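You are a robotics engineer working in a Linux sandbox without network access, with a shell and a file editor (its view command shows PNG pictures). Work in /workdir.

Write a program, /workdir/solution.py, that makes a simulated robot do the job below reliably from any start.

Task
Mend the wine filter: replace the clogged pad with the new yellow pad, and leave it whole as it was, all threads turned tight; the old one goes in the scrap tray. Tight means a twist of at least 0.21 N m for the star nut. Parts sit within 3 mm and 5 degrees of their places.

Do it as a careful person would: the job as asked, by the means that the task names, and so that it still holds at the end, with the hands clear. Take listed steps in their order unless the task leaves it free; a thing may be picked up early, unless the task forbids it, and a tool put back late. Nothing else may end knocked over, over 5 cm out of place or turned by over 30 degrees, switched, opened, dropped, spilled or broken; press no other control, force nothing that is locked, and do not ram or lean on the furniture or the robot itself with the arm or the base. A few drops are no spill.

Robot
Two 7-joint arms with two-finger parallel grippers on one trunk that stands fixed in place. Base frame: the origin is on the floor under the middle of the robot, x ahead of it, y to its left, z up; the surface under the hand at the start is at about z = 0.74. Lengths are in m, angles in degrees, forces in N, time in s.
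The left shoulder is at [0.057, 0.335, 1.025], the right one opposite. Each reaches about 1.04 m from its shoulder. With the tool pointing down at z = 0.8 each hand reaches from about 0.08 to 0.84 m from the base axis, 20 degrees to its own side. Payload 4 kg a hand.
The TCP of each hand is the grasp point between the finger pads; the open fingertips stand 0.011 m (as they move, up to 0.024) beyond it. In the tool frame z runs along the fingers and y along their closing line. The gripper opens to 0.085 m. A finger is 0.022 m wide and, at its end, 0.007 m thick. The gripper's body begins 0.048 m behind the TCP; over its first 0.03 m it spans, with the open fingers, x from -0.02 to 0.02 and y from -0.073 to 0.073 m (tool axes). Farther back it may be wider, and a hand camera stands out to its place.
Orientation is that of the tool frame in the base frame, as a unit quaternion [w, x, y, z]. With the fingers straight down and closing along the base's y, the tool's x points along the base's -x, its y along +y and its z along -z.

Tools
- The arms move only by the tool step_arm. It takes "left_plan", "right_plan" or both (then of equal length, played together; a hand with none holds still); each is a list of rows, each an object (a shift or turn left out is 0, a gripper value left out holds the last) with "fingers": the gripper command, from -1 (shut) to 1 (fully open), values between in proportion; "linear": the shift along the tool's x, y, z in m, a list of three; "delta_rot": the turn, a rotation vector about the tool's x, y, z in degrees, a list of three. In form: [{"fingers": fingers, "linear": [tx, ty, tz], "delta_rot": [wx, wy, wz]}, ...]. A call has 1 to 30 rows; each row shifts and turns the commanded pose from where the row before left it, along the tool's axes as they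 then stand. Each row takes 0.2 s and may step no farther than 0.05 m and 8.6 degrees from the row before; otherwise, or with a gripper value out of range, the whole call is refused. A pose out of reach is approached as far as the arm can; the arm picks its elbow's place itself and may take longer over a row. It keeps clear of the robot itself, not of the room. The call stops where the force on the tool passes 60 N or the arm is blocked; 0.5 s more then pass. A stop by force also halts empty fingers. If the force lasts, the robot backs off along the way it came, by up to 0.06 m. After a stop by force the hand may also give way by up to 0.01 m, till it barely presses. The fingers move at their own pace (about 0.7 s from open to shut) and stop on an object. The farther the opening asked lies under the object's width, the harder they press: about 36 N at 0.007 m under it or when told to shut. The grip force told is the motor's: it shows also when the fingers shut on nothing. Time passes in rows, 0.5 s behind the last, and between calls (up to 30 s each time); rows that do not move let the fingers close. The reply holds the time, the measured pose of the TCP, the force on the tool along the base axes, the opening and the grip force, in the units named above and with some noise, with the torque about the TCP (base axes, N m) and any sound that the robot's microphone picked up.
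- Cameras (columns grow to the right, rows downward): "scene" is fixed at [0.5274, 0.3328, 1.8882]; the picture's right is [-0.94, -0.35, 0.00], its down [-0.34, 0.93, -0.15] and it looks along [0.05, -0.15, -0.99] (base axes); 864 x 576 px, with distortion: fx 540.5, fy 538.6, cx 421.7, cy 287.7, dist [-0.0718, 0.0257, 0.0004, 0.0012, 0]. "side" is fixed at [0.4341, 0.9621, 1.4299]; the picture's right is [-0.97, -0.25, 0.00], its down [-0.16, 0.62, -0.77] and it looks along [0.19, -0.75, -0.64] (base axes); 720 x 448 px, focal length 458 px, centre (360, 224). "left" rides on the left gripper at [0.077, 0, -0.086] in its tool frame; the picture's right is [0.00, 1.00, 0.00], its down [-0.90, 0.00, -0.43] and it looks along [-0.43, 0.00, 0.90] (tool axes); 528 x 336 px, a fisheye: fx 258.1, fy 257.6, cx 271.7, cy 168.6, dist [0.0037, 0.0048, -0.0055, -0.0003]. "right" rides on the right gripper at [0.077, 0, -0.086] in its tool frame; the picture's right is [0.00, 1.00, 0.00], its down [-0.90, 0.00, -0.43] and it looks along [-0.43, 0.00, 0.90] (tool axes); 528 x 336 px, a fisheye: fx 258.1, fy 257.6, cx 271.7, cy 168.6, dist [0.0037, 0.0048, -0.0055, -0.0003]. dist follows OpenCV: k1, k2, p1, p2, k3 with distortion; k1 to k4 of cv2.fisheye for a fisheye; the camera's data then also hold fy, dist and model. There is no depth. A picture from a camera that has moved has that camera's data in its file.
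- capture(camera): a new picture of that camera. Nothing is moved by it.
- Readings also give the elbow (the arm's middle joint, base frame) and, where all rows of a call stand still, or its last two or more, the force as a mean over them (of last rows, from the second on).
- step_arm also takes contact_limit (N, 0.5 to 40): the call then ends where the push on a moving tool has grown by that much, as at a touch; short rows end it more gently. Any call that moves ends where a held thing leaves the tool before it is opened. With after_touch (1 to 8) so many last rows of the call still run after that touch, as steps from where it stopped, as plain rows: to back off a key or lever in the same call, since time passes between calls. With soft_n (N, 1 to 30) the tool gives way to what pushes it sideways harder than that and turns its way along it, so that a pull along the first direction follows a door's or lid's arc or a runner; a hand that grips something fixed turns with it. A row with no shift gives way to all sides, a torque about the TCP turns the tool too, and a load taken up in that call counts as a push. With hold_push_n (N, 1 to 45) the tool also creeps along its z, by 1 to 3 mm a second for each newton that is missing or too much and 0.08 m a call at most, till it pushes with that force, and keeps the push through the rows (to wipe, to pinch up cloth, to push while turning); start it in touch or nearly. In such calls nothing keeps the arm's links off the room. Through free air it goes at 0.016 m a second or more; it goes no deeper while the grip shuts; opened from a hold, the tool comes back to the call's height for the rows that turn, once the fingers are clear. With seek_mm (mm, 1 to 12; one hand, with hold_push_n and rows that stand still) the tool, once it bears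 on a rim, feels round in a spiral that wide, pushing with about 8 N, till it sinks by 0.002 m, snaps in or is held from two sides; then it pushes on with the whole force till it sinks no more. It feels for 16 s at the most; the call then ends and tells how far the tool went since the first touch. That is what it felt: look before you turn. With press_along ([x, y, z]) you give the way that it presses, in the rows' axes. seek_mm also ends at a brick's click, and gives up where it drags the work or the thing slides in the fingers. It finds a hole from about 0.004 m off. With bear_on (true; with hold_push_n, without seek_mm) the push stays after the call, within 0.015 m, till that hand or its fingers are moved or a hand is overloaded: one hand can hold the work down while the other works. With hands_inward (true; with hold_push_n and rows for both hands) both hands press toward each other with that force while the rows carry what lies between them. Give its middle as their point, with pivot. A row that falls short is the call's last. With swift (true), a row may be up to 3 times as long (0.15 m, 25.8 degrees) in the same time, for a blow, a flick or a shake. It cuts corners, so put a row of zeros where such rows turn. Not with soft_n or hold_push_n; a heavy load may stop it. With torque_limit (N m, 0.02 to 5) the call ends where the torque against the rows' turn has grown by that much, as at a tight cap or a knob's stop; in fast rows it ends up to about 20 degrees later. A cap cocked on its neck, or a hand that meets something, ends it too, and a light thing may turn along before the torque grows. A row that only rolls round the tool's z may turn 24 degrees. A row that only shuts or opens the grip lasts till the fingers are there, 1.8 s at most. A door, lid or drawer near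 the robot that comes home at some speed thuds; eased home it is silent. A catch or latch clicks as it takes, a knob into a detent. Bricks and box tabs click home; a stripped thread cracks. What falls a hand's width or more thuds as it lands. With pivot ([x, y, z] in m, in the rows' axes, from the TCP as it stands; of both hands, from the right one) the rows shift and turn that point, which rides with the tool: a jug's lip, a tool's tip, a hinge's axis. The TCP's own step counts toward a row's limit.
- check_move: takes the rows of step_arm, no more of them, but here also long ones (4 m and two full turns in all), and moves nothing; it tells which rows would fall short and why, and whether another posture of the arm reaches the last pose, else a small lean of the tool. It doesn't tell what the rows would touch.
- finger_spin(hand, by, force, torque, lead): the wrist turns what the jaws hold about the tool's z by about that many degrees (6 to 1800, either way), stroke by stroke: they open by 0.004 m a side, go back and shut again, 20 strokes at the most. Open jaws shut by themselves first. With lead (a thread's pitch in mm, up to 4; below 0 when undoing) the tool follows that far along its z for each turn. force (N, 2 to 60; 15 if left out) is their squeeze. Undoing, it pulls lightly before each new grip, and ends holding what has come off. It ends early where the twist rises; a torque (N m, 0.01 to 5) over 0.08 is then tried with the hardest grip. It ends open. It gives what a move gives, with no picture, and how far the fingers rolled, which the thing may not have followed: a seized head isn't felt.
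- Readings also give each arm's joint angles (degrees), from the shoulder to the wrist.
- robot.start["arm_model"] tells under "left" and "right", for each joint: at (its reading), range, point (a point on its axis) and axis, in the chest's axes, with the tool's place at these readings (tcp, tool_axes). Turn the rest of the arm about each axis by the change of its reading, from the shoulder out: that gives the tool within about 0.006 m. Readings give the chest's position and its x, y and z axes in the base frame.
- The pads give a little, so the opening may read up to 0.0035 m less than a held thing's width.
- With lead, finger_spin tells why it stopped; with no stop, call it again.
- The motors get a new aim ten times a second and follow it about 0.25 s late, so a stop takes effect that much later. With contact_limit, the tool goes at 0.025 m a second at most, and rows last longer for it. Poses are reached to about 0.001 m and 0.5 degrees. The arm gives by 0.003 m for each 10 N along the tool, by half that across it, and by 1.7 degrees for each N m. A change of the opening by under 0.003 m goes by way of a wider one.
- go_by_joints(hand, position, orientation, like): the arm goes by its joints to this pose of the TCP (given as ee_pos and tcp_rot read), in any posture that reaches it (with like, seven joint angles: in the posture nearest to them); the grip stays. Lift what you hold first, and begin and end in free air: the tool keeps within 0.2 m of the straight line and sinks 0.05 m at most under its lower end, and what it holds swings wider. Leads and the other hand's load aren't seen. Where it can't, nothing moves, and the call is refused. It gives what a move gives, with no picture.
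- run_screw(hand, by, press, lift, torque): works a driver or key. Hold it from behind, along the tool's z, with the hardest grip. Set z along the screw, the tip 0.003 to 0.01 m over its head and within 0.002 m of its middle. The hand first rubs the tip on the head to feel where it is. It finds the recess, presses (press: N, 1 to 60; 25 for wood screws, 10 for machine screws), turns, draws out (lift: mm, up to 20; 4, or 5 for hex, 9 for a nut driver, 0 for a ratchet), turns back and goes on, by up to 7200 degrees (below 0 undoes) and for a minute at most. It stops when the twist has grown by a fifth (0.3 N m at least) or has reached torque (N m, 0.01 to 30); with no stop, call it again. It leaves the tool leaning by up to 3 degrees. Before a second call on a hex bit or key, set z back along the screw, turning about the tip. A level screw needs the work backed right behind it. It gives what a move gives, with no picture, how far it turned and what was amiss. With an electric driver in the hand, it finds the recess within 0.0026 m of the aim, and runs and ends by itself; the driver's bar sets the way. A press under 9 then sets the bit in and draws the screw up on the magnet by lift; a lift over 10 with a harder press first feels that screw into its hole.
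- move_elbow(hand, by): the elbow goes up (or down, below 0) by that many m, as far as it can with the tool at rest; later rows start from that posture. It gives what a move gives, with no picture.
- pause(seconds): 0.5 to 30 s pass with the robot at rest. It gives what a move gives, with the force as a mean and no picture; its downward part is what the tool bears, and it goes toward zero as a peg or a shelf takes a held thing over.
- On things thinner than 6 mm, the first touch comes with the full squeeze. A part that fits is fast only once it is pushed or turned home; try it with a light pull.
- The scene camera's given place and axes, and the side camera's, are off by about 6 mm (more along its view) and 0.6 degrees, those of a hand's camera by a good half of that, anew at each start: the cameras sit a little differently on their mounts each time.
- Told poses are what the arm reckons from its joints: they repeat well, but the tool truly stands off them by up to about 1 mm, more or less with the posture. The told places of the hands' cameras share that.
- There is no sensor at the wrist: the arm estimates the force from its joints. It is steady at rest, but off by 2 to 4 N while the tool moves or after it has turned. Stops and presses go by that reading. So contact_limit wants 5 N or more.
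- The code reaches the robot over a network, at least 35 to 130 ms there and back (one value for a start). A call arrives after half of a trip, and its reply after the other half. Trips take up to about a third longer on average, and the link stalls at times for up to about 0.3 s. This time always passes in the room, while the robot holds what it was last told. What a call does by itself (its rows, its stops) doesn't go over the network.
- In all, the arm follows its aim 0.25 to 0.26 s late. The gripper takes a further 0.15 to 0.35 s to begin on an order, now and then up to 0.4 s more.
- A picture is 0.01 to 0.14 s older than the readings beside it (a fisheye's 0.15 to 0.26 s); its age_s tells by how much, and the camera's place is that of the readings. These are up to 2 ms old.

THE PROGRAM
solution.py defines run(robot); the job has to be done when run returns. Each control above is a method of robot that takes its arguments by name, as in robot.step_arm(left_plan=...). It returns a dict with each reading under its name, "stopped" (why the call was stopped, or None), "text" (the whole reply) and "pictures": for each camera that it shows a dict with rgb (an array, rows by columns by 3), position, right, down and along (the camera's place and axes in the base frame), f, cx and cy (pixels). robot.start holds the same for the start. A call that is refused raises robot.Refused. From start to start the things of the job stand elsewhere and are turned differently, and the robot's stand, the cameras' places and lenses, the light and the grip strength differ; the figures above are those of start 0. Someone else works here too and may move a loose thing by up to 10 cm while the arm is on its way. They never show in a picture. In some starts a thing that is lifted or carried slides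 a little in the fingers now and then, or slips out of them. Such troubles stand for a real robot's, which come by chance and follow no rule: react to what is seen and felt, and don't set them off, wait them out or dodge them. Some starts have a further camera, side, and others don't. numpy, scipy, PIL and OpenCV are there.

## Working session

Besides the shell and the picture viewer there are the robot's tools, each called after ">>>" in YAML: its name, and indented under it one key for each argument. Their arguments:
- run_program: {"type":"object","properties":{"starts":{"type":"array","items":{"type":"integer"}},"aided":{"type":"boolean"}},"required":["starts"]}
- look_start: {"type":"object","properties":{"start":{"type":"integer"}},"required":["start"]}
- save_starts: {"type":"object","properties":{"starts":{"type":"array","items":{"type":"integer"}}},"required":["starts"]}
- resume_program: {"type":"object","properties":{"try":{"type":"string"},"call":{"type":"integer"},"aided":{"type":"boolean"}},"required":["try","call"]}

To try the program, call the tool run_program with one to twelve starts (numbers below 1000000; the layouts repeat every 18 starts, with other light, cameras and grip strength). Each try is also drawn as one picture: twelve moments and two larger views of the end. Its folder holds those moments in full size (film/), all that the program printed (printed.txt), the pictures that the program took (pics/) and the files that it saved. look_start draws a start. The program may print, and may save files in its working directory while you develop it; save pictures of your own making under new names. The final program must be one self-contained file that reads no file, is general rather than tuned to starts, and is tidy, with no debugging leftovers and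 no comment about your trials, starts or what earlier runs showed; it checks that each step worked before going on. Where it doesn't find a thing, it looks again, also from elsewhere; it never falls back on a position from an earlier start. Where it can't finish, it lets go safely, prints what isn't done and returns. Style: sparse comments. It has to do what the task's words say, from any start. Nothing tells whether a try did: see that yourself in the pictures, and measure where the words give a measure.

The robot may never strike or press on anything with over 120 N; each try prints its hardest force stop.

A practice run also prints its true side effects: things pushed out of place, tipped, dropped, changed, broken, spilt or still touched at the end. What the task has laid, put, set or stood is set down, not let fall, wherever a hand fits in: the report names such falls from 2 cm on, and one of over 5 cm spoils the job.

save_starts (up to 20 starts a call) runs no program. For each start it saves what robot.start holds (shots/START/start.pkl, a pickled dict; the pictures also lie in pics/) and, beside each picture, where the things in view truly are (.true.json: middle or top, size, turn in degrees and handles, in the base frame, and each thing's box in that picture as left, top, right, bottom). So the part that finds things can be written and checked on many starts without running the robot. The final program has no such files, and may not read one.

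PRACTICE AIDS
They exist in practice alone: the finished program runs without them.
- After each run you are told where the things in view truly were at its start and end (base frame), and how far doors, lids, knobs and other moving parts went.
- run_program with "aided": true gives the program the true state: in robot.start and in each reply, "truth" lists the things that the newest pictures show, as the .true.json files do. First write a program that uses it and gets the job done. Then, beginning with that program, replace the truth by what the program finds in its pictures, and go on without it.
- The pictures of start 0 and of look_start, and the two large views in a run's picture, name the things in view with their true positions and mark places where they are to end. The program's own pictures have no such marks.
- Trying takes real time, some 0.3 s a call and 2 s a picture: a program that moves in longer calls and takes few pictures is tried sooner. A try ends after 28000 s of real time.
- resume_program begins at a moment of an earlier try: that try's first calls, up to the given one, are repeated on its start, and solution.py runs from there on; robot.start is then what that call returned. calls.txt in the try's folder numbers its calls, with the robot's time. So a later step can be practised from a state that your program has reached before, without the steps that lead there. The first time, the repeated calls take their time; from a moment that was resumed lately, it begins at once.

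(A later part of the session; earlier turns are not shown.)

```bash
cd /workdir && cat dev/vis.py
```

```text
"""Mend the wine filter: take it apart, scrap the clogged pad, rebuild it on the yellow pad.

The left hand does the work and finds every part with its own camera, by matching the part's
outline. Poses are 4x4 matrices in the base frame. A part's origin is the middle of its underside,
with x along its length and z up.
"""
import copy
import itertools

import cv2
import numpy as np
from scipy.spatial.transform import Rotation

TABLE = 0.74
TRAY_FLOOR, RAIL_TOP = 0.004, 0.022
STUD_X, STUD_TOP, PITCH = 0.07, 0.08, 0.00125
SHOULDER = np.array([0.057, 0.335, 1.025])
HAND_LENGTH, REACH, MAX_OPENING = 0.3095, 0.715, 0.085
WORK_AREA = np.array([[0.25, -0.45], [0.86, 0.8]])


# ---------------------------------------------------------------- poses

def shift(x=0.0, y=0.0, z=0.0):
    pose = np.eye(4)
    pose[:3, 3] = x, y, z
    return pose


def turn(x=0.0, y=0.0, z=0.0):
    pose = np.eye(4)
    pose[:3, :3] = Rotation.from_rotvec([x, y, z], degrees=True).as_matrix()
    return pose


def flat(x, y, z, yaw):
    return shift(x, y, z) @ turn(z=yaw)


def nudge(step):
    return shift(*step[:3]) @ turn(*step[3:])


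def between(a, b):
    """The shift (m) and turn (degrees) that lead from pose a to pose b, in a's axes."""
    rel = np.linalg.inv(a) @ b
    return np.r_[rel[:3, 3], Rotation.from_matrix(rel[:3, :3]).as_rotvec(degrees=True)]


def place(pose, points):
    return np.asarray(points, float) @ pose[:3, :3].T + pose[:3, 3]


def yaw_of(pose):
    return np.degrees(np.arctan2(pose[1, 0], pose[0, 0]))


def tilt_of(pose):
    return np.degrees(np.arccos(np.clip(pose[2, 2], -1, 1)))


def wrap(angle, period=360):
    return (angle + period / 2) % period - period / 2


def nearest_twin(pose, like, period=180):
    """The same symmetric thing, described with the yaw nearest to that of `like`."""
    return pose @ turn(z=period * round(wrap(yaw_of(like) - yaw_of(pose)) / period))


# ---------------------------------------------------------------- shapes

def above(value, limit, width):
    return np.clip((value - limit) / width + 0.5, 0, 1)


# How well a pixel matches a material, from its redness, blueness and brightness against the table's.
def is_blue(r, b, light):
    return above(b - r, 0.45, 0.16) * above(-r, 0.1, 0.1)


def is_yellow(r, b, light):
    return above(-b, 0.12, 0.1) * above(-r, -0.12, 0.08) * above(light, -0.9, 0.3)


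def is_red(r, b, light):
    return above(r, 0.36, 0.2) * above(r - 1.5 * b, 0.2, 0.2)


def is_wine(r, b, light):
    return above(r, 0.27, 0.16) * above(b, 0.17, 0.12)


def is_pale(r, b, light):
    return above(b - r, 0.13, 0.1) * above(r - b, -0.55, 0.12) * above(b, 0.04, 0.06) * above(light, -0.95, 0.3)


def is_black(r, b, light):
    return above(-light, 0.75, 0.3) * above(-r, -0.12, 0.1) * above(r - b, -0.58, 0.15) * above(b, 0.04, 0.1)


def is_knob(r, b, light):
    walls = above(-light, 1.15, 0.3) * above(-r, -0.12, 0.06) * above(r - b, -0.5, 0.15)
    return np.maximum(is_black(r, b, light - 0.35), walls)


def is_brown(r, b, light):
    return above(-light, 0.4, 0.2) * above(r, 0.03, 0.06) * above(-r, -0.4, 0.1) * above(-b, -0.12, 0.1)


def rectangle(a, b):
    return [(a, -b), (a, b), (-a, b), (-a, -b)]


def eared(reach, width, half=0.052):
    side = [(half, -half), (half, -width), (reach, -width), (reach, width), (half, width), (half, half)]
    return side + [(-x, -y) for x, y in side]


def ring(radius, z, angles):
    angles = np.radians(angles)
    return np.c_[radius * np.cos(angles), radius * np.sin(angles), np.full(len(angles), z)]


class Shape:
    """An upright prism of one material. `boxes` (half length, half width, height) are the room it takes."""

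    small, period = False, 180

    def __init__(self, name, outline, bottom, top, material, boxes, corner=0.003, spacing=0.004, share=0.6):
        self.name, self.bottom, self.top, self.material = name, bottom, top, material
        self.boxes, self.least_share = boxes, share
        self.outline = np.array(outline)
        self.radius = np.linalg.norm(self.outline, axis=1).max()
        points, tangents = [], []
        for a, b in zip(self.outline, np.roll(self.outline, -1, axis=0)):
            length = np.linalg.norm(b - a)
            along = (b - a) / length
            count = max(1, int((length - 2 * corner) / spacing))
            for i in range(count):
                points.append(a + along * (corner + (i + 0.5) * (length - 2 * corner) / count))
                tangents.append([*along, 0])
        self.points, self.tangents = np.array(points), np.array(tangents)

    def rim(self, z):
        return np.c_[self.points, np.full(len(self.points), z)]

    def silhouette(self, eye):
        """Points, tangents and weights of the outline seen from `eye` (own axes).

        Where a wall shows, the outline is its lower edge, which shadows make less sure.
        """
        wall = np.cross(eye - self.rim(0), self.tangents)[:, 2] > 0
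        return np.c_[self.points, np.where(wall, self.bottom, self.top)], self.tangents, np.where(wall, 0.5, 1.0)


class Part(Shape):
    """A part of the filter: its height in the stack, where the TCP holds it and its width there."""

    def __init__(self, *shape, seat, hold, width, **options):
        super().__init__(*shape, **options)
        self.seat, self.hold, self.width = seat, hold @ DOWN, width


class Nut(Part):
    """A six-lobed knob on a round hub. Its outline is known from every side."""

    small, period = True, 60
    KNOB_MIDDLE, HEIGHT = 0.02, 0.026
    UPRIGHT = np.eye(4)
    ON_SIDE = shift(-0.013, 0, 0.0145) @ turn(y=90) @ turn(z=30)
    UPSIDE_DOWN = shift(z=HEIGHT) @ turn(y=180)

    def __init__(self, name, stud):
        lobes = np.add.outer(np.arange(30, 360, 60), [-6, 6]).ravel()
        super().__init__(name, ring(0.0162, 0, lobes)[:, :2], 0, self.HEIGHT, is_knob, [(0.0165, 0.0165, self.HEIGHT)],
                         corner=0, seat=0.068, hold=shift(z=0.031), width=0.0285)
        self.stud = stud
        self.bodies = [np.r_[ring(0.0164, 0.013, lobes), ring(0.0164, 0.0242, lobes), ring(0.0148, 0.026, lobes)],
                       np.vstack([ring(0.0089, z, np.arange(0, 360, 20)) for z in (0, 0.013)])]

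    def silhouette(self, eye):
        frame = Rotation.align_vectors([eye - [0, 0, 0.015]], [[0, 0, 1]])[0].as_matrix()

        def seen(points):
            local = (points - eye) @ frame
            return (1000 * local[:, :2] / -local[:, 2:]).astype(np.float32)

        hulls = [body[cv2.convexHull(seen(body), returnPoints=False).ravel()] for body in self.bodies]
        points, tangents = [], []
        for hull, other in zip(hulls, map(seen, hulls[::-1])):
            for a, b in zip(hull, np.roll(hull, -1, axis=0)):
                length = np.linalg.norm(b - a)
                count = max(1, round(length / 0.0022))
                samples = a + (b - a) * (np.arange(count)[:, None] + 0.5) / count
                for point, pixel in zip(samples, seen(samples)):
                    if cv2.pointPolygonTest(other, tuple(map(float, pixel)), True) < -2:
                        points.append(point)
                        tangents.append((b - a) / length)
        return np.array(points), np.array(tangents), np.ones(len(points))


DOWN = turn(y=180)
PAD, SLAB = eared(0.112, 0.014), eared(0.092, 0.021)
PAD_BOXES = [(0.052, 0.052, 0.004), (0.112, 0.014, 0.004)]
SLAB_BOXES = [(0.052, 0.052, 0.012), (0.092, 0.021, 0.012)]
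BASE = Shape("filter base", rectangle(0.095, 0.07), 0, 0.022, is_blue,
             [(0.095, 0.07, 0.022), (0.07, 0.097, 0.017), (0.052, 0.052, 0.036), (0.075, 0.005, STUD_TOP)], corner=0.005)
TRAY = Shape("scrap tray", rectangle(0.135, 0.075), 0, 0.021, is_black, [(0.135, 0.075, 0.022)],
             corner=0.018, spacing=0.007)
BOARD = Shape("pad board", rectangle(0.13, 0.145), 0, 0.01, is_brown, [(0.13, 0.145, 0.01), (0.045, 0.135, RAIL_TOP)],
              corner=0.006, spacing=0.008, share=0.5)
CLOGGED = Part("clogged pad", PAD, 0, 0.004, is_wine, PAD_BOXES, seat=0.036, hold=shift(0.097, 0, 0.021), width=0.028)
YELLOW = Part("yellow pad", PAD, 0, 0.004, is_yellow, PAD_BOXES, seat=0.036, hold=shift(0.097, 0, 0.021), width=0.028)
PLATE = Part("red plate", SLAB, 0, 0.012, is_red, SLAB_BOXES, seat=0.04, hold=shift(0.078, 0, 0.024), width=0.042,
             share=0.5)
WHITE = Part("white pad", PAD, 0, 0.004, is_pale, PAD_BOXES, seat=0.052, hold=shift(0.106, 0, 0.021), width=0.028)
HEAD = Part("filter head", SLAB, 0.012, 0.012, is_pale, SLAB_BOXES + [(0.015, 0.015, 0.073)], seat=0.056,
            hold=flat(0, 0, 0.046, 90), width=0.03)
NUTS = [Nut("first star nut", STUD_X), Nut("second star nut", -STUD_X)]


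# ---------------------------------------------------------------- vision

def camera_pose(picture):
    pose = shift(*picture["position"])
    axes = np.column_stack([picture["right"], picture["down"], picture["along"]])
    pose[:3, :3] = Rotation.from_matrix(axes).as_matrix()
    return pose


def fingertip(opening):
    """How far the fingertips stand beyond the TCP."""
    return 0.024 - 0.013 * (opening / MAX_OPENING) ** 3


def tints(rgb):
    logs = np.log(np.asarray(rgb, np.float32) + 4)
    return logs[..., 0] - logs[..., 1], logs[..., 2] - logs[..., 1], logs[..., 1]


def sample(image, pixels):
    pixels = np.asarray(pixels, np.float32)
    grid = pixels.reshape(len(pixels), -1, 2)
    values = cv2.remap(image, grid[..., 0], grid[..., 1], cv2.INTER_LINEAR)
    return values.reshape(pixels.shape[:-1] + image.shape[2:])


class View:
    """One picture of the hand camera."""

    def __init__(self, picture, on_tool, mount, opening, table_tint=None):
        self.lens = picture["f"], picture["fy"], picture["cx"], picture["cy"], picture["dist"]
        self.told = camera_pose(picture)
        self.tool = self.told @ np.linalg.inv(on_tool)
        self.remount(mount)
        self.rgb = np.asarray(picture["rgb"], np.float32)
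        self.clear = self.unhidden(opening)
        smooth = cv2.GaussianBlur(self.rgb, (0, 0), 0.9)
        red, blue, light = tints(smooth)
        exposed = (self.clear > 0) & (smooth.max(axis=2) < 250)
        if table_tint is None:
            wood = exposed & (light > np.percentile(light[exposed], 50))
            table_tint = np.median(red[wood]), np.median(blue[wood])
        self.table_tint = table_tint
        red, blue = red - table_tint[0], blue - table_tint[1]
        # A red channel that has run into its limit hides how red the pixel is.
        red = np.where(smooth[..., 0] > 250, np.maximum(red, -0.5 * blue.clip(0, 0.2)), red)
        wood = (self.clear > 0) & (np.abs(red) < 0.05) & (np.abs(blue) < 0.07)
        self.colour = red, blue, light - np.percentile(light[wood] if wood.sum() > 500 else light, 55)
        self.matches = {}

    def remount(self, mount):
        self.pose = self.told @ nudge(mount)

    def project(self, points):
        fx, fy, cx, cy, k = self.lens
        x, y, z = np.moveaxis((points - self.pose[:3, 3]) @ self.pose[:3, :3], -1, 0)
        radius = np.hypot(x, y) + 1e-12
        angle = np.minimum(np.arctan2(radius, z), 1.45)
        a2 = angle * angle
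        scale = angle * (1 + a2 * (k[0] + a2 * (k[1] + a2 * (k[2] + a2 * k[3])))) / radius
        return np.stack([fx * x * scale + cx, fy * y * scale + cy], axis=-1)

    def unhidden(self, opening):
        """1 where the picture shows the room, 0 on the gripper and outside the lens circle."""
        fx, _, cx, cy, _ = self.lens
        mask = np.zeros(self.rgb.shape[:2], np.uint8)
        cv2.circle(mask, (int(cx), int(cy)), int(1.0 * fx), 1, -1)
        mask[:2], mask[-2:], mask[:, :2], mask[:, -2:] = 0, 0, 0, 0
        inner, tip = opening / 2, fingertip(opening)
        for side in (1, -1):
            pad = [(x, y, z) for x in (-0.012, 0.012) for y in (inner - 0.0005, inner + 0.009)
                   for z in (tip + 0.0005, tip - 0.04)]
            knuckle = [(x, y, tip - 0.036) for x in (-0.015, 0.015) for y in (inner, inner + 0.034)]
            root = [(x, y, -0.07) for x in (-0.02, 0.02) for y in (0.012, 0.075)]
            back = [(0.012, inner + 0.011, tip - 0.004)] + pad[1::2] + [(0.014, inner + 0.016, tip - 0.04)]
            palm = [(x, y, z) for x in (-0.02, 0.02) for y in (0, 0.04) for z in (-0.046, -0.08)]
            for body in (pad, knuckle + root, back, palm):
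                pixels = self.project(place(self.tool, np.array(body) * [1, side, 1]))
                cv2.fillConvexPoly(mask, cv2.convexHull(pixels.round().astype(np.int32)), 0)
        return mask.astype(np.float32)

    def match(self, material):
        if material not in self.matches:
            self.matches[material] = material(*self.colour).astype(np.float32)
        return self.matches[material] * self.clear

    def without(self, things):
        """The same view, leaving out what these (shape, pose) pairs cover."""
        cover = np.zeros(self.clear.shape, np.uint8)
        for shape, pose in things:
            for z in (0, shape.top / 2, shape.top):
                cv2.fillPoly(cover, [self.project(place(pose, shape.rim(z))).round().astype(np.int32)], 1)
        view = copy.copy(self)
        view.clear = self.clear * (1 - cv2.dilate(cover, np.ones((5, 5), np.uint8)))
        return view


def search(shape, view, level, span, count=3):
    """The likeliest poses of a shape that lies flat on the x-y plane of the pose `level`."""
    cell = 0.001 if shape.small else 0.002
    margin = int((shape.radius + 0.012) / cell)
    size = int(span / cell) + margin
    axis = np.arange(-size, size + 1) * cell
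    x, y = np.meshgrid(axis, axis)
    pixels = view.project(place(level, np.stack([x, y, np.full_like(x, shape.top)], axis=-1)))
    evidence = 2 * sample(view.match(shape.material), pixels) - sample(view.clear, pixels)
    band = np.ones((9, 9), np.uint8)
    best = np.full((len(axis) - 2 * margin,) * 2, -1.0)
    best_yaw = np.zeros_like(best)
    for yaw in np.arange(0, shape.period, 30 if shape.small else 4):
        body = np.zeros((2 * margin + 1,) * 2, np.uint8)
        corners = (shape.outline @ turn(z=yaw)[:2, :2].T / cell + margin) * 16
        cv2.fillPoly(body, [corners.round().astype(np.int32)], 1, shift=4)
        inside, outside = body - cv2.erode(body, band), cv2.dilate(body, band) - body
        template = (inside / inside.sum() - outside / outside.sum()).astype(np.float32)
        score = cv2.matchTemplate(evidence, template, cv2.TM_CCORR) / 2
        best_yaw[score > best] = yaw
        best = np.maximum(best, score)
    poses = []
    while len(poses) < count and best.max() > 0.15:
        row, column = np.unravel_index(best.argmax(), best.shape)
        poses.append(level @ flat(axis[column + margin], axis[row + margin], 0, best_yaw[row, column]))
        cv2.circle(best, (int(column), int(row)), int(0.4 * shape.radius / cell), -1.0, -1)
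    return poses


class Edges:
    """Where a view shows the outline of a shape, within `reach` pixels of where `pose` puts it."""

    def __init__(self, shape, view, pose, reach):
        self.view = view
        points, tangents, weight = shape.silhouette(place(np.linalg.inv(pose), view.pose[:3, 3]))
        pixels = view.project(place(pose, points))
        along = view.project(place(pose, points + 0.0005 * tangents)) - pixels
        along /= np.linalg.norm(along, axis=1, keepdims=True)
        normal = np.c_[-along[:, 1], along[:, 0]]
        steps = np.arange(-reach - 3, reach + 3.01, 0.5)
        grid = (pixels[:, None, None] + steps[None, :, None, None] * normal[:, None, None]
                + np.arange(-2, 3)[None, None, :, None] * (0.5 if shape.small else 1) * along[:, None, None])
        profile = sample(view.rgb, grid).mean(axis=2)
        match = sample(view.match(shape.material), grid).mean(axis=2)
        seen = sample(view.clear, grid).min(axis=2)[:, np.abs(steps) <= 3].min(axis=1) > 0.99
        slope = np.linalg.norm(profile[:, 7:-5] - profile[:, 5:-7], axis=2)
        contrast = slope / (np.linalg.norm(profile[:, 6:-6], axis=2) + 60)
        inner, outer = match[:, :-12], match[:, 12:]
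        steps = steps[6:-6]
        peak = np.zeros_like(slope, bool)
        peak[:, 1:-1] = (slope[:, 1:-1] >= slope[:, :-2]) & (slope[:, 1:-1] > slope[:, 2:])
        merit = peak * contrast / (contrast + 0.04) * inner * (1 - 0.6 * outer)
        index = (merit * (1 - 0.5 * np.abs(steps) / reach)).argmax(axis=1).clip(1, len(steps) - 2)
        rows = np.arange(len(points))
        a, b, c = slope[rows, index - 1], slope[rows, index], slope[rows, index + 1]
        offset = steps[index] + 0.25 * (a - c) / np.minimum(a - 2 * b + c, -1e-6)
        found = seen & (merit[rows, index] > 0.14)
        self.seen, self.found = seen, found
        self.points, self.normal = points[found], normal[found]
        self.pixels = (pixels + offset[:, None] * normal)[found]
        self.weight = weight[found]

    def misses(self, pose):
        return np.sum((self.view.project(place(pose, self.points)) - self.pixels) * self.normal, axis=1)


def descend(misses, weight, start, centre, spread, scale):
    """A few steps of robust least squares, with a Gaussian prior on the parameters."""
    values = start.copy()
    jacobian = None
    for _ in range(4):
        now = misses(values)
        if jacobian is None:
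            jacobian = np.column_stack([(misses(values + 1e-3 * step) - now) / 1e-3 for step in np.diag(spread)])
        w = weight / (1 + (now / scale) ** 2) ** 2 / 0.5 ** 2
        lhs = jacobian.T @ (jacobian * w[:, None]) + np.eye(len(values))
        values = values - spread * np.linalg.solve(lhs, jacobian.T @ (w * now) + (values - centre) / spread)
    return values


LYING = np.array([0.02, 0.02, 1e-6, 1e-4, 1e-4, 10])
LEVEL = np.array([0.02, 0.02, 0.01, 0.3, 0.3, 10])
LOOSE = np.array([0.02, 0.02, 0.01, 10, 10, 10])


class Fit:
    """A shape's pose, refined on its edges. `share` is the part of the visible outline that agrees.

    `spread` tells how far the guess may be off, along and about the base axes.
    """

    def __init__(self, shape, view, guess, spread=LYING, reaches=(8, 5, 3, 2)):
        origin = shift(*guess[:3, 3])
        attitude = np.linalg.inv(origin) @ guess

        def pose(v):
            return origin @ nudge(v[:6]) @ attitude

        spread = np.r_[spread, 0.1]
        values = np.zeros(7)
        self.pose, self.count, self.share, self.good = guess, 0, 0.0, False
        for reach in reaches[1:] if shape.small else reaches:
            edges = Edges(shape, view, pose(values), reach)
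            if len(edges.points) < 6:
                return
            values = descend(lambda v: edges.misses(pose(v)) + v[6], edges.weight,
                             values, np.zeros(7), spread, 0.5 * reach)
        self.pose, self.edges = pose(values), edges
        agree = np.abs(edges.misses(self.pose) + values[6]) < 1.0
        self.count = int(agree.sum())
        self.share = self.count / edges.seen.sum()
        self.visible = edges.seen.mean()
        weakest = np.linalg.eigvalsh(edges.normal[agree].T @ edges.normal[agree])[0]
        self.good = self.share >= shape.least_share and weakest >= (1.5 if shape.small else 5)


def calibrate(views, bases):
    """The hand camera's error of mounting, from views of the closed filter taken all round it."""
    origin = flat(*bases[0][:2, 3], TABLE, yaw_of(bases[0]))
    spread = np.r_[[0.005] * 3, [0.4] * 3, 0.01, 0.01, 3, 0.001, 0.001, 1, 0.15, 0.15, 0.001]
    values = np.zeros(len(spread))

    def poses(v):
        base = origin @ flat(v[6], v[7], 0, v[8])
        return (BASE, base @ shift(z=v[14]), v[12]), (HEAD, base @ flat(v[9], v[10], HEAD.seat, v[11]), v[13])

    def misses(v):
        for view in views:
            view.remount(v[:6])
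        return np.concatenate([e.misses(pose) + bias for shape, pose, bias in poses(v) for e in edges[shape]])

    edges = {BASE: [Edges(BASE, view, base, 3) for view, base in zip(views, bases)], HEAD: []}
    for scale in (10, 3, 1.5, 1, 0.7):
        weight = np.concatenate([np.where(e.weight < 1, 0.1, 1) for e in edges[BASE] + edges[HEAD]])
        values = descend(misses, weight, values, np.zeros(len(spread)), spread, scale)
        scatter = np.median(np.abs(misses(values)))
        if scale < 10:
            edges = {shape: [Edges(shape, view, pose, 3) for view in views] for shape, pose, _ in poses(values)}
    return values[:6], origin @ flat(values[6], values[7], 0, values[8]), scatter
```

```bash
cd /workdir && cat dev/harness.py dev/build.py dev/tv.py; ls; ls runs | tail -30; ls dev
```

```text
# ================= DEV
import pickle, time, sys, os, base64, traceback
np.set_printoptions(precision=2, suppress=True, linewidth=200)
ALL = {s.name: s for s in [BASE, TRAY, BOARD, CLOGGED, YELLOW, PLATE, WHITE, HEAD, *NUTS]}
_T0 = time.time(); _LOG = open('log.txt', 'w'); _N = [CALL0, 0]; _TRUTH = [[]]
def L(*a):
    print(*a, file=_LOG); _LOG.flush()
def ps(T): return '(%.1f %.1f %.1f|%.2f t%.1f)' % (*(T[:3, 3] * 1e3), yaw_of(T), tilt_of(T))
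def pt(T): return ps(T @ DOWN)
class Spy:
    def __init__(s, r): s.r = r; s.start = r.start; s.Refused = r.Refused
    def __getattr__(s, name):
        def call(**k):
            r = getattr(s.r, name)(**k); _N[0] += 1
            if r.get('truth'): _TRUTH[0] = r['truth']
            if name == 'capture':
                _N[1] += 1; p = dict(r['pictures']['left']); rgb = p.pop('rgb')
                p['png'] = cv2.imencode('.png', np.asarray(rgb))[1].tobytes()
                pickle.dump({'p': p, 'truth': r.get('truth'), 'opening': JOB.hand.opening, 'state': state(JOB)}, open('c%03d.pkl' % _N[0], 'wb'))
                L('  #%d capture' % _N[0]); return r
            f = sys._getframe(1); who = []
            while f and f.f_code.co_name not in ('run', '<lambda>') and len(who) < 4: who.append(f.f_code.co_name); f = f.f_back
            w, x, y, z = r['left_tcp_rot']; T = shift(*r['left_ee_pos']); T[:3, :3] = Rotation.from_quat([x, y, z, w]).as_matrix()
            ex = [l for l in r['text'].split('\n') if not l.startswith(('left_', 'right_', 'time', 'chest', 'left joints allow', 'right joints allow'))]
            L('  #%d %s t%.0f/%d %s j7 %.0f F%s T%.2f w%.1f/%.0f %s %s' % (_N[0], '<'.join(w for w in who if w != 'play'), r['time'], time.time() - _T0, pt(T), r['left_joint angles'][6], np.round(r['left_force'], 1), r['left_wrist_torque'][2], r['left_grip_width'] * 1e3, r['left_finger_force'], (r['stopped'] or '')[:110], ex or ''))
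            return r
        return call
def state(j):
    return dict(mount=j.mount, on_tool=j.on_tool, tint=j.first_view.table_tint, where={k.name: v for k, v in j.where.items()}, stack=[k.name for k in j.stack], held=j.held and j.held.name, lost=j.lost and j.lost.name, in_hand=j.in_hand, girth=j.girth)
def truth_of(shape):
    n = {'red plate': 'red filter plate', 'filter base': 'filter base'}.get(shape.name, 'star nut' if shape.small else shape.name)
    return [(t['centre'], t['yaw'], t['tilt']) for t in _TRUTH[0] if t['name'] == n]
_spot, _refit, _seated = Job.spot, Job.refit, Job.seated
def spot(self, shape, view, near=None):
    p = _spot(self, shape, view, near)
    f = self.fit(shape, view, p, LYING, reaches=(2, 2)) if p is not None else None
    L('    spot', shape.name, p is not None and ps(p) + ' n%d sh%.2f' % (f.count, f.share), 'exp', near is not None and ps(near), truth_of(shape) or ''); return p
def refit(self, view):
    b = self.in_hand; r = _refit(self, view); f = Fit(self.held, view, view.tool @ self.in_hand, reaches=(2, 2))
    L('    refit', self.held.name, between(np.linalg.inv(self.held.hold), self.in_hand) * [1e3, 1e3, 1e3, 1, 1, 1], 'n%d sh%.2f' % (f.count, f.share), 'KEPT' if b is self.in_hand else '', ps(view.tool @ self.in_hand), truth_of(self.held) or ''); return r
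def seated(self, part):
    r = _seated(self, part); L('    seated', part.name, r, truth_of(part)); return r
Job.spot, Job.refit, Job.seated = spot, refit, seated
def run(robot):
    global JOB
    robot = Spy(robot); first = 0
    if RESUME:
        first, st = pickle.loads(base64.b64decode(RESUME))
        job = Job.__new__(Job); job.robot = robot; JOB = job
        job.hand = Hand(robot, 'left', robot.pause(seconds=0.5))
        job.mount, job.on_tool, job.in_hand = st['mount'], st['on_tool'], st['in_hand']
        job.first_view = type('V', (), {'table_tint': st['tint']})
        job.where = {ALL[k]: v for k, v in st['where'].items()}; job.stack = {ALL[k] for k in st['stack']}; job.held = ALL.get(st["held"]); job.lost = ALL.get(st.get("lost")); job.girth = st.get("girth", job.hand.opening)
    else:
        job = JOB = Job(robot)
    steps = job.steps()
    for i, (name, step) in enumerate(steps):
        if i < first: continue
        if i > LAST: break
        pickle.dump((i, _N[0], state(job)), open('stage%02d.pkl' % i, 'wb')); L('STAGE', i, name, 'at call', _N[0])
        try: job.carry_out(step)
        except Exception as e:
            L(traceback.format_exc()); print('FAILED', i, name, repr(e)); return
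        if i == 0: L('mount', job.mount * [1e3, 1e3, 1e3, 1, 1, 1], ps(job.where[BASE]))
    pickle.dump((i, _N[0], state(job)), open('stage%02d.pkl' % (i if i > LAST else i + 1), 'wb'))
    print('END', time.time() - _T0)
import sys,pickle,base64
# build.py final | dev [last] [stagefile | capturefile stage]
s=open('dev/vis.py').read()+open('dev/task.py').read()
if sys.argv[1]=='dev':
    last=int(sys.argv[2]) if len(sys.argv)>2 else 99; res=None; c=0
    if len(sys.argv)>3:
        d=pickle.load(open(sys.argv[3],'rb'))
        i,c,st=(int(sys.argv[4]),int(sys.argv[3][-7:-4]),d['state']) if isinstance(d,dict) else d
        res=base64.b64encode(pickle.dumps((i,st))); print('resume at call',c,'stage',i)
    s+='\nLAST=%d\nRESUME=%r\nCALL0=%d\n'%(last,res,c)+open('dev/harness.py').read()
    import os
    if os.environ.get('X'): s+=open(os.environ['X']).read()
open('solution.py','w').write(s); compile(s,'s','exec')
import sys,pickle,json,time; sys.path.insert(0,'dev')
from vis import *
np.set_printoptions(precision=2,suppress=True,linewidth=200)
def tool_of(d):
    q=d['left_tcp_rot'];T=shift(*d['left_ee_pos']);T[:3,:3]=Rotation.from_quat([*q[1:],q[0]]).as_matrix();return T
def start(s):
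    d=pickle.load(open(f'shots/{s}/start.pkl','rb')); p=d['pictures']['left']
    on=np.linalg.inv(tool_of(d))@camera_pose(p)
    return View(p,on,np.zeros(6),0.085),on
def ld(f,on,mount,tint):
    d=pickle.load(open(f,'rb')); v=View(d['pictures']['left'],on,mount,d['before']['left_grip_width'],tint); v.d=d; return v
def draw(v,fits,k=1.2,tag=''):
    im=v.rgb[:,:,::-1].astype(np.uint8).copy()
    cs,_=cv2.findContours(v.clear.astype(np.uint8),cv2.RETR_LIST,cv2.CHAIN_APPROX_NONE); cv2.drawContours(im,cs,-1,(255,128,0),1)
    im=cv2.resize(im,None,fx=k,fy=k,interpolation=cv2.INTER_CUBIC)
    for sh,f in fits:
        pts,_,_=sh.silhouette(place(np.linalg.inv(f.pose),v.pose[:3,3])); px=v.project(place(f.pose,pts))
        e=Edges(sh,v,f.pose,2); ok=np.zeros(len(px),bool)
        if len(e.points): ok[np.where(e.found)[0][np.abs(e.misses(f.pose))<1]]=1
        for p,o,s in zip(px,ok,e.seen):
            cv2.circle(im,tuple((((p+.5)*k-.5)*16).astype(int)),20,(0,200,0) if o else (255,0,255) if s else (128,128,128),-1,cv2.LINE_AA,4)
    cv2.putText(im,tag,(5,16),0,0.5,(255,0,0),2)
    return im
def grid(ims,cols,out='pics/m.png'):
    ims=list(ims)
    while len(ims)%cols: ims.append(ims[0]*0)
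    cv2.imwrite(out,np.vstack([np.hstack(ims[i:i+cols]) for i in range(0,len(ims),cols)]))
def ps(T): return '(%.1f %.1f %.1f | yaw %.2f rx %.2f ry %.2f)'%(*(T[:3,3]*1e3),yaw_of(T),np.degrees(np.arcsin(T[2,1])),-np.degrees(np.arcsin(T[2,0])))
def fs(f): return ps(f.pose)+' n%d sh%.2f'%(f.count,f.share)
ALL = {s.name: s for s in [BASE, TRAY, BOARD, CLOGGED, YELLOW, PLATE, WHITE, HEAD, *NUTS]}
def cap(run,n,mount=None):
    d=pickle.load(open(f'runs/{run}/c{n:03d}.pkl','rb')); p=d['p']; st=d['state']
    p['rgb']=cv2.imdecode(np.frombuffer(p['png'],np.uint8),1)
    v=View(p,st['on_tool'],st['mount'] if mount is None else mount,d['opening'],st['tint']); v.st=st; v.truth=d['truth']; v.n=n; return v
def caps(run):
    import glob
    return sorted(int(f[-7:-4]) for f in glob.glob(f'runs/{run}/c[0-9][0-9][0-9].pkl'))
dev
pics
runs
shots
solution.py
start0
zoom.py
010_start2
010_start5
010_start7
011_start0
011_start12
011_start16
011_start2
011_start5
011_start7
012_start0
012_start12
012_start16
012_start2
012_start5
012_start7
013_start0
013_start1
013_start16
013_start3
013_start4
013_start5
013_start6
013_start7
013_start8
013_start9
014_start16
015_start16
016_start16
017_start16
018_start16
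build.py
cam.py
harness.py
lib0.py
mont.py
mount0.npy
mount11.npy
mount16.npy
mount5.npy
o1.py
o2.py
t1.py
t10.py
t11.py
t12.py
t2.py
t3.py
t4.py
t5.py
t6.py
t7.py
t8.py
t9.py
task.py
tv.py
vis.py
x1.py
```

```bash
cd /workdir && sed -n 318,452p dev/task.py
```

```text
        if tilt_of(pose) < 4:
            heights = TABLE + np.array([0, TRAY_FLOOR, BOARD.top, RAIL_TOP])
            height = heights[np.abs(heights - pose[2, 3]).argmin()]
            fit = Fit(shape, view, levelled(pose, height))
            if abs(height - pose[2, 3]) < 0.006 and fit.good:
                return fit.pose
        return pose

    def survey(self, shape):
        last = self.where.pop(shape, shift(0.58, 0.15))
        nearby = [(np.clip(last[0, 3], 0.4, 0.68), last[1, 3], np.clip(heading_of(self.hand.aim), 60, 240))]
        for x, y, heading in nearby + sorted(STATIONS, key=lambda s: gap(shift(*s[:2]), last)):
            self.travel(tool_at(x, y, 0.99, heading))
            pose = self.spot(shape, self.look())
            if pose is not None:
                self.where[shape] = pose
                return
        raise Trouble(f"the {shape.name} cannot be found")

    def locate(self, shape, stand):
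        """Look at a thing from the tool pose `stand(its pose)`, until it is seen where it is expected."""
        if shape is self.lost:
            self.survey(shape)
        for _ in range(6):
            if shape not in self.where:
                self.survey(shape)
            expected = self.where[shape]
            self.travel(stand(expected))
            pose = self.spot(shape, self.look(), expected)
            if pose is None:
                self.survey(shape)
                continue
            self.where[shape] = nearest_twin(pose, expected) if not shape.small else pose
            if gap(pose, expected) < 0.015:
                self.lost = None if shape is self.lost else self.lost
                return self.where[shape]
        raise Trouble(f"the {shape.name} cannot be made out")

    def over_filter(self, base):
        return self.facing(levelled(base, TABLE), DOWN, heading=heading_of(self.hand.aim)) @ shift(z=0.21) @ DOWN

    # -------- moving

    def travel(self, target, **options):
        """Go to a tool pose over the top of what is on the table."""
        hand = self.hand
        while stretch(target) > REACH:
            inward = SHOULDER[:2] - target[:2, 3]
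            target = shift(*(0.004 * inward / np.linalg.norm(inward))) @ target
        points = hand_points(hand.opening)
        if self.held:
            points = np.r_[points, place(self.in_hand, np.r_[self.held.rim(0)[::3], [[0, 0, 0]]])]

        def clear(waypoints):
            pose = hand.aim
            for step in hand.route(waypoints, pace=0.015):
                pose = pose @ nudge(step)
                if self.clearance(place(pose, points)) < min(0.01, *margins):
                    return False
            return True

        margins = [self.clearance(place(pose, points)) - 0.002 for pose in (hand.aim, target)]
        near = gap(hand.aim, target) < 0.05 and np.abs(between(hand.aim, target)[3:]).max() < 35
        for floor in ([0] if near else []) + list(TABLE + np.arange(0.09, 0.18, 0.012)):
            lifts = [floor - place(pose, points)[:, 2].min() for pose in (hand.aim, target)]
            waypoints = [raised(pose, lift) for pose, lift in zip((hand.aim, target), lifts) if lift > 0.002] + [target]
            if clear(waypoints):
                break
        for _ in range(2):
            if hand.move(*waypoints, **options):
                break
            self.check_grip()
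            waypoints = waypoints[-2:]
        self.check_grip()

    def take(self, part, pose, tool, width=None):
        """Close the fingers on a part at this tool pose and lift it clear. False if that has failed."""
        hand = self.hand
        width = width or part.width
        opening = width + PLAY
        above = tool @ shift(z=-0.045 if part is HEAD else -0.03)
        self.travel(above, opening=opening)
        if hand.settle(above) and hand.lower(tool) < 0.006:
            if hand.stopped:
                hand.move(raised(hand.aim, 0.0015))
            hand.grip(0)
            if abs(hand.opening - width) < 0.007:
                self.held, self.in_hand, self.girth = part, np.linalg.inv(hand.pose) @ pose, hand.opening
                self.stack.discard(part)
                lift = 0.025
                if gap(pose, self.where.get(BASE, pose)) < part.radius + STUD_X:
                    lift = max(lift, TABLE + STUD_TOP + 0.012 - place(pose, part.rim(0))[:, 2].min())
                hand.move(raised(hand.aim, lift), pace=0.008)
                self.look()
                return True
            hand.grip(opening)
        hand.move(above)
        return False

    def pick(self, part, side=None):
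        def grasped(pose):
            if side is not None:
                return nearest_twin(pose, side)
            return self.facing(pose, part.hold, part.period, part=part)

        def stand(pose):
            if part.small:
                spot = shift(*place(pose, [0, 0, 0.013])) @ turn(z=yaw_of(pose)) @ shift(z=-0.013)
                return raised(self.facing(spot, part.hold, 60, part=part) @ part.hold, 0.06)
            return raised(grasped(pose) @ part.hold, 0.085) @ shift(x=0.025)

        for _ in range(5):
            if part in self.stack:
                self.travel(stand(self.on_filter(part, self.where[BASE])))
                pose = self.spot(part, self.look(), self.on_filter(part, self.where[BASE]))
                if pose is None:
                    self.locate(BASE, self.over_filter)
                    continue
            else:
                pose = self.locate(part, stand)
            if part.small and tilt_of(pose) > 45:
                self.turn_over(part, pose)
                continue
            pose = grasped(pose)
            if self.take(part, pose, pose @ part.hold):
                return
            side = None
        raise Trouble(f"the {part.name} cannot be picked up")

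    def release(self):
        part = self.held
        self.where[part] = self.hand.pose @ self.in_hand
        self.hand.grip(self.hand.opening + 0.013)
        self.held = None
        self.hand.slide(-0.045)
```

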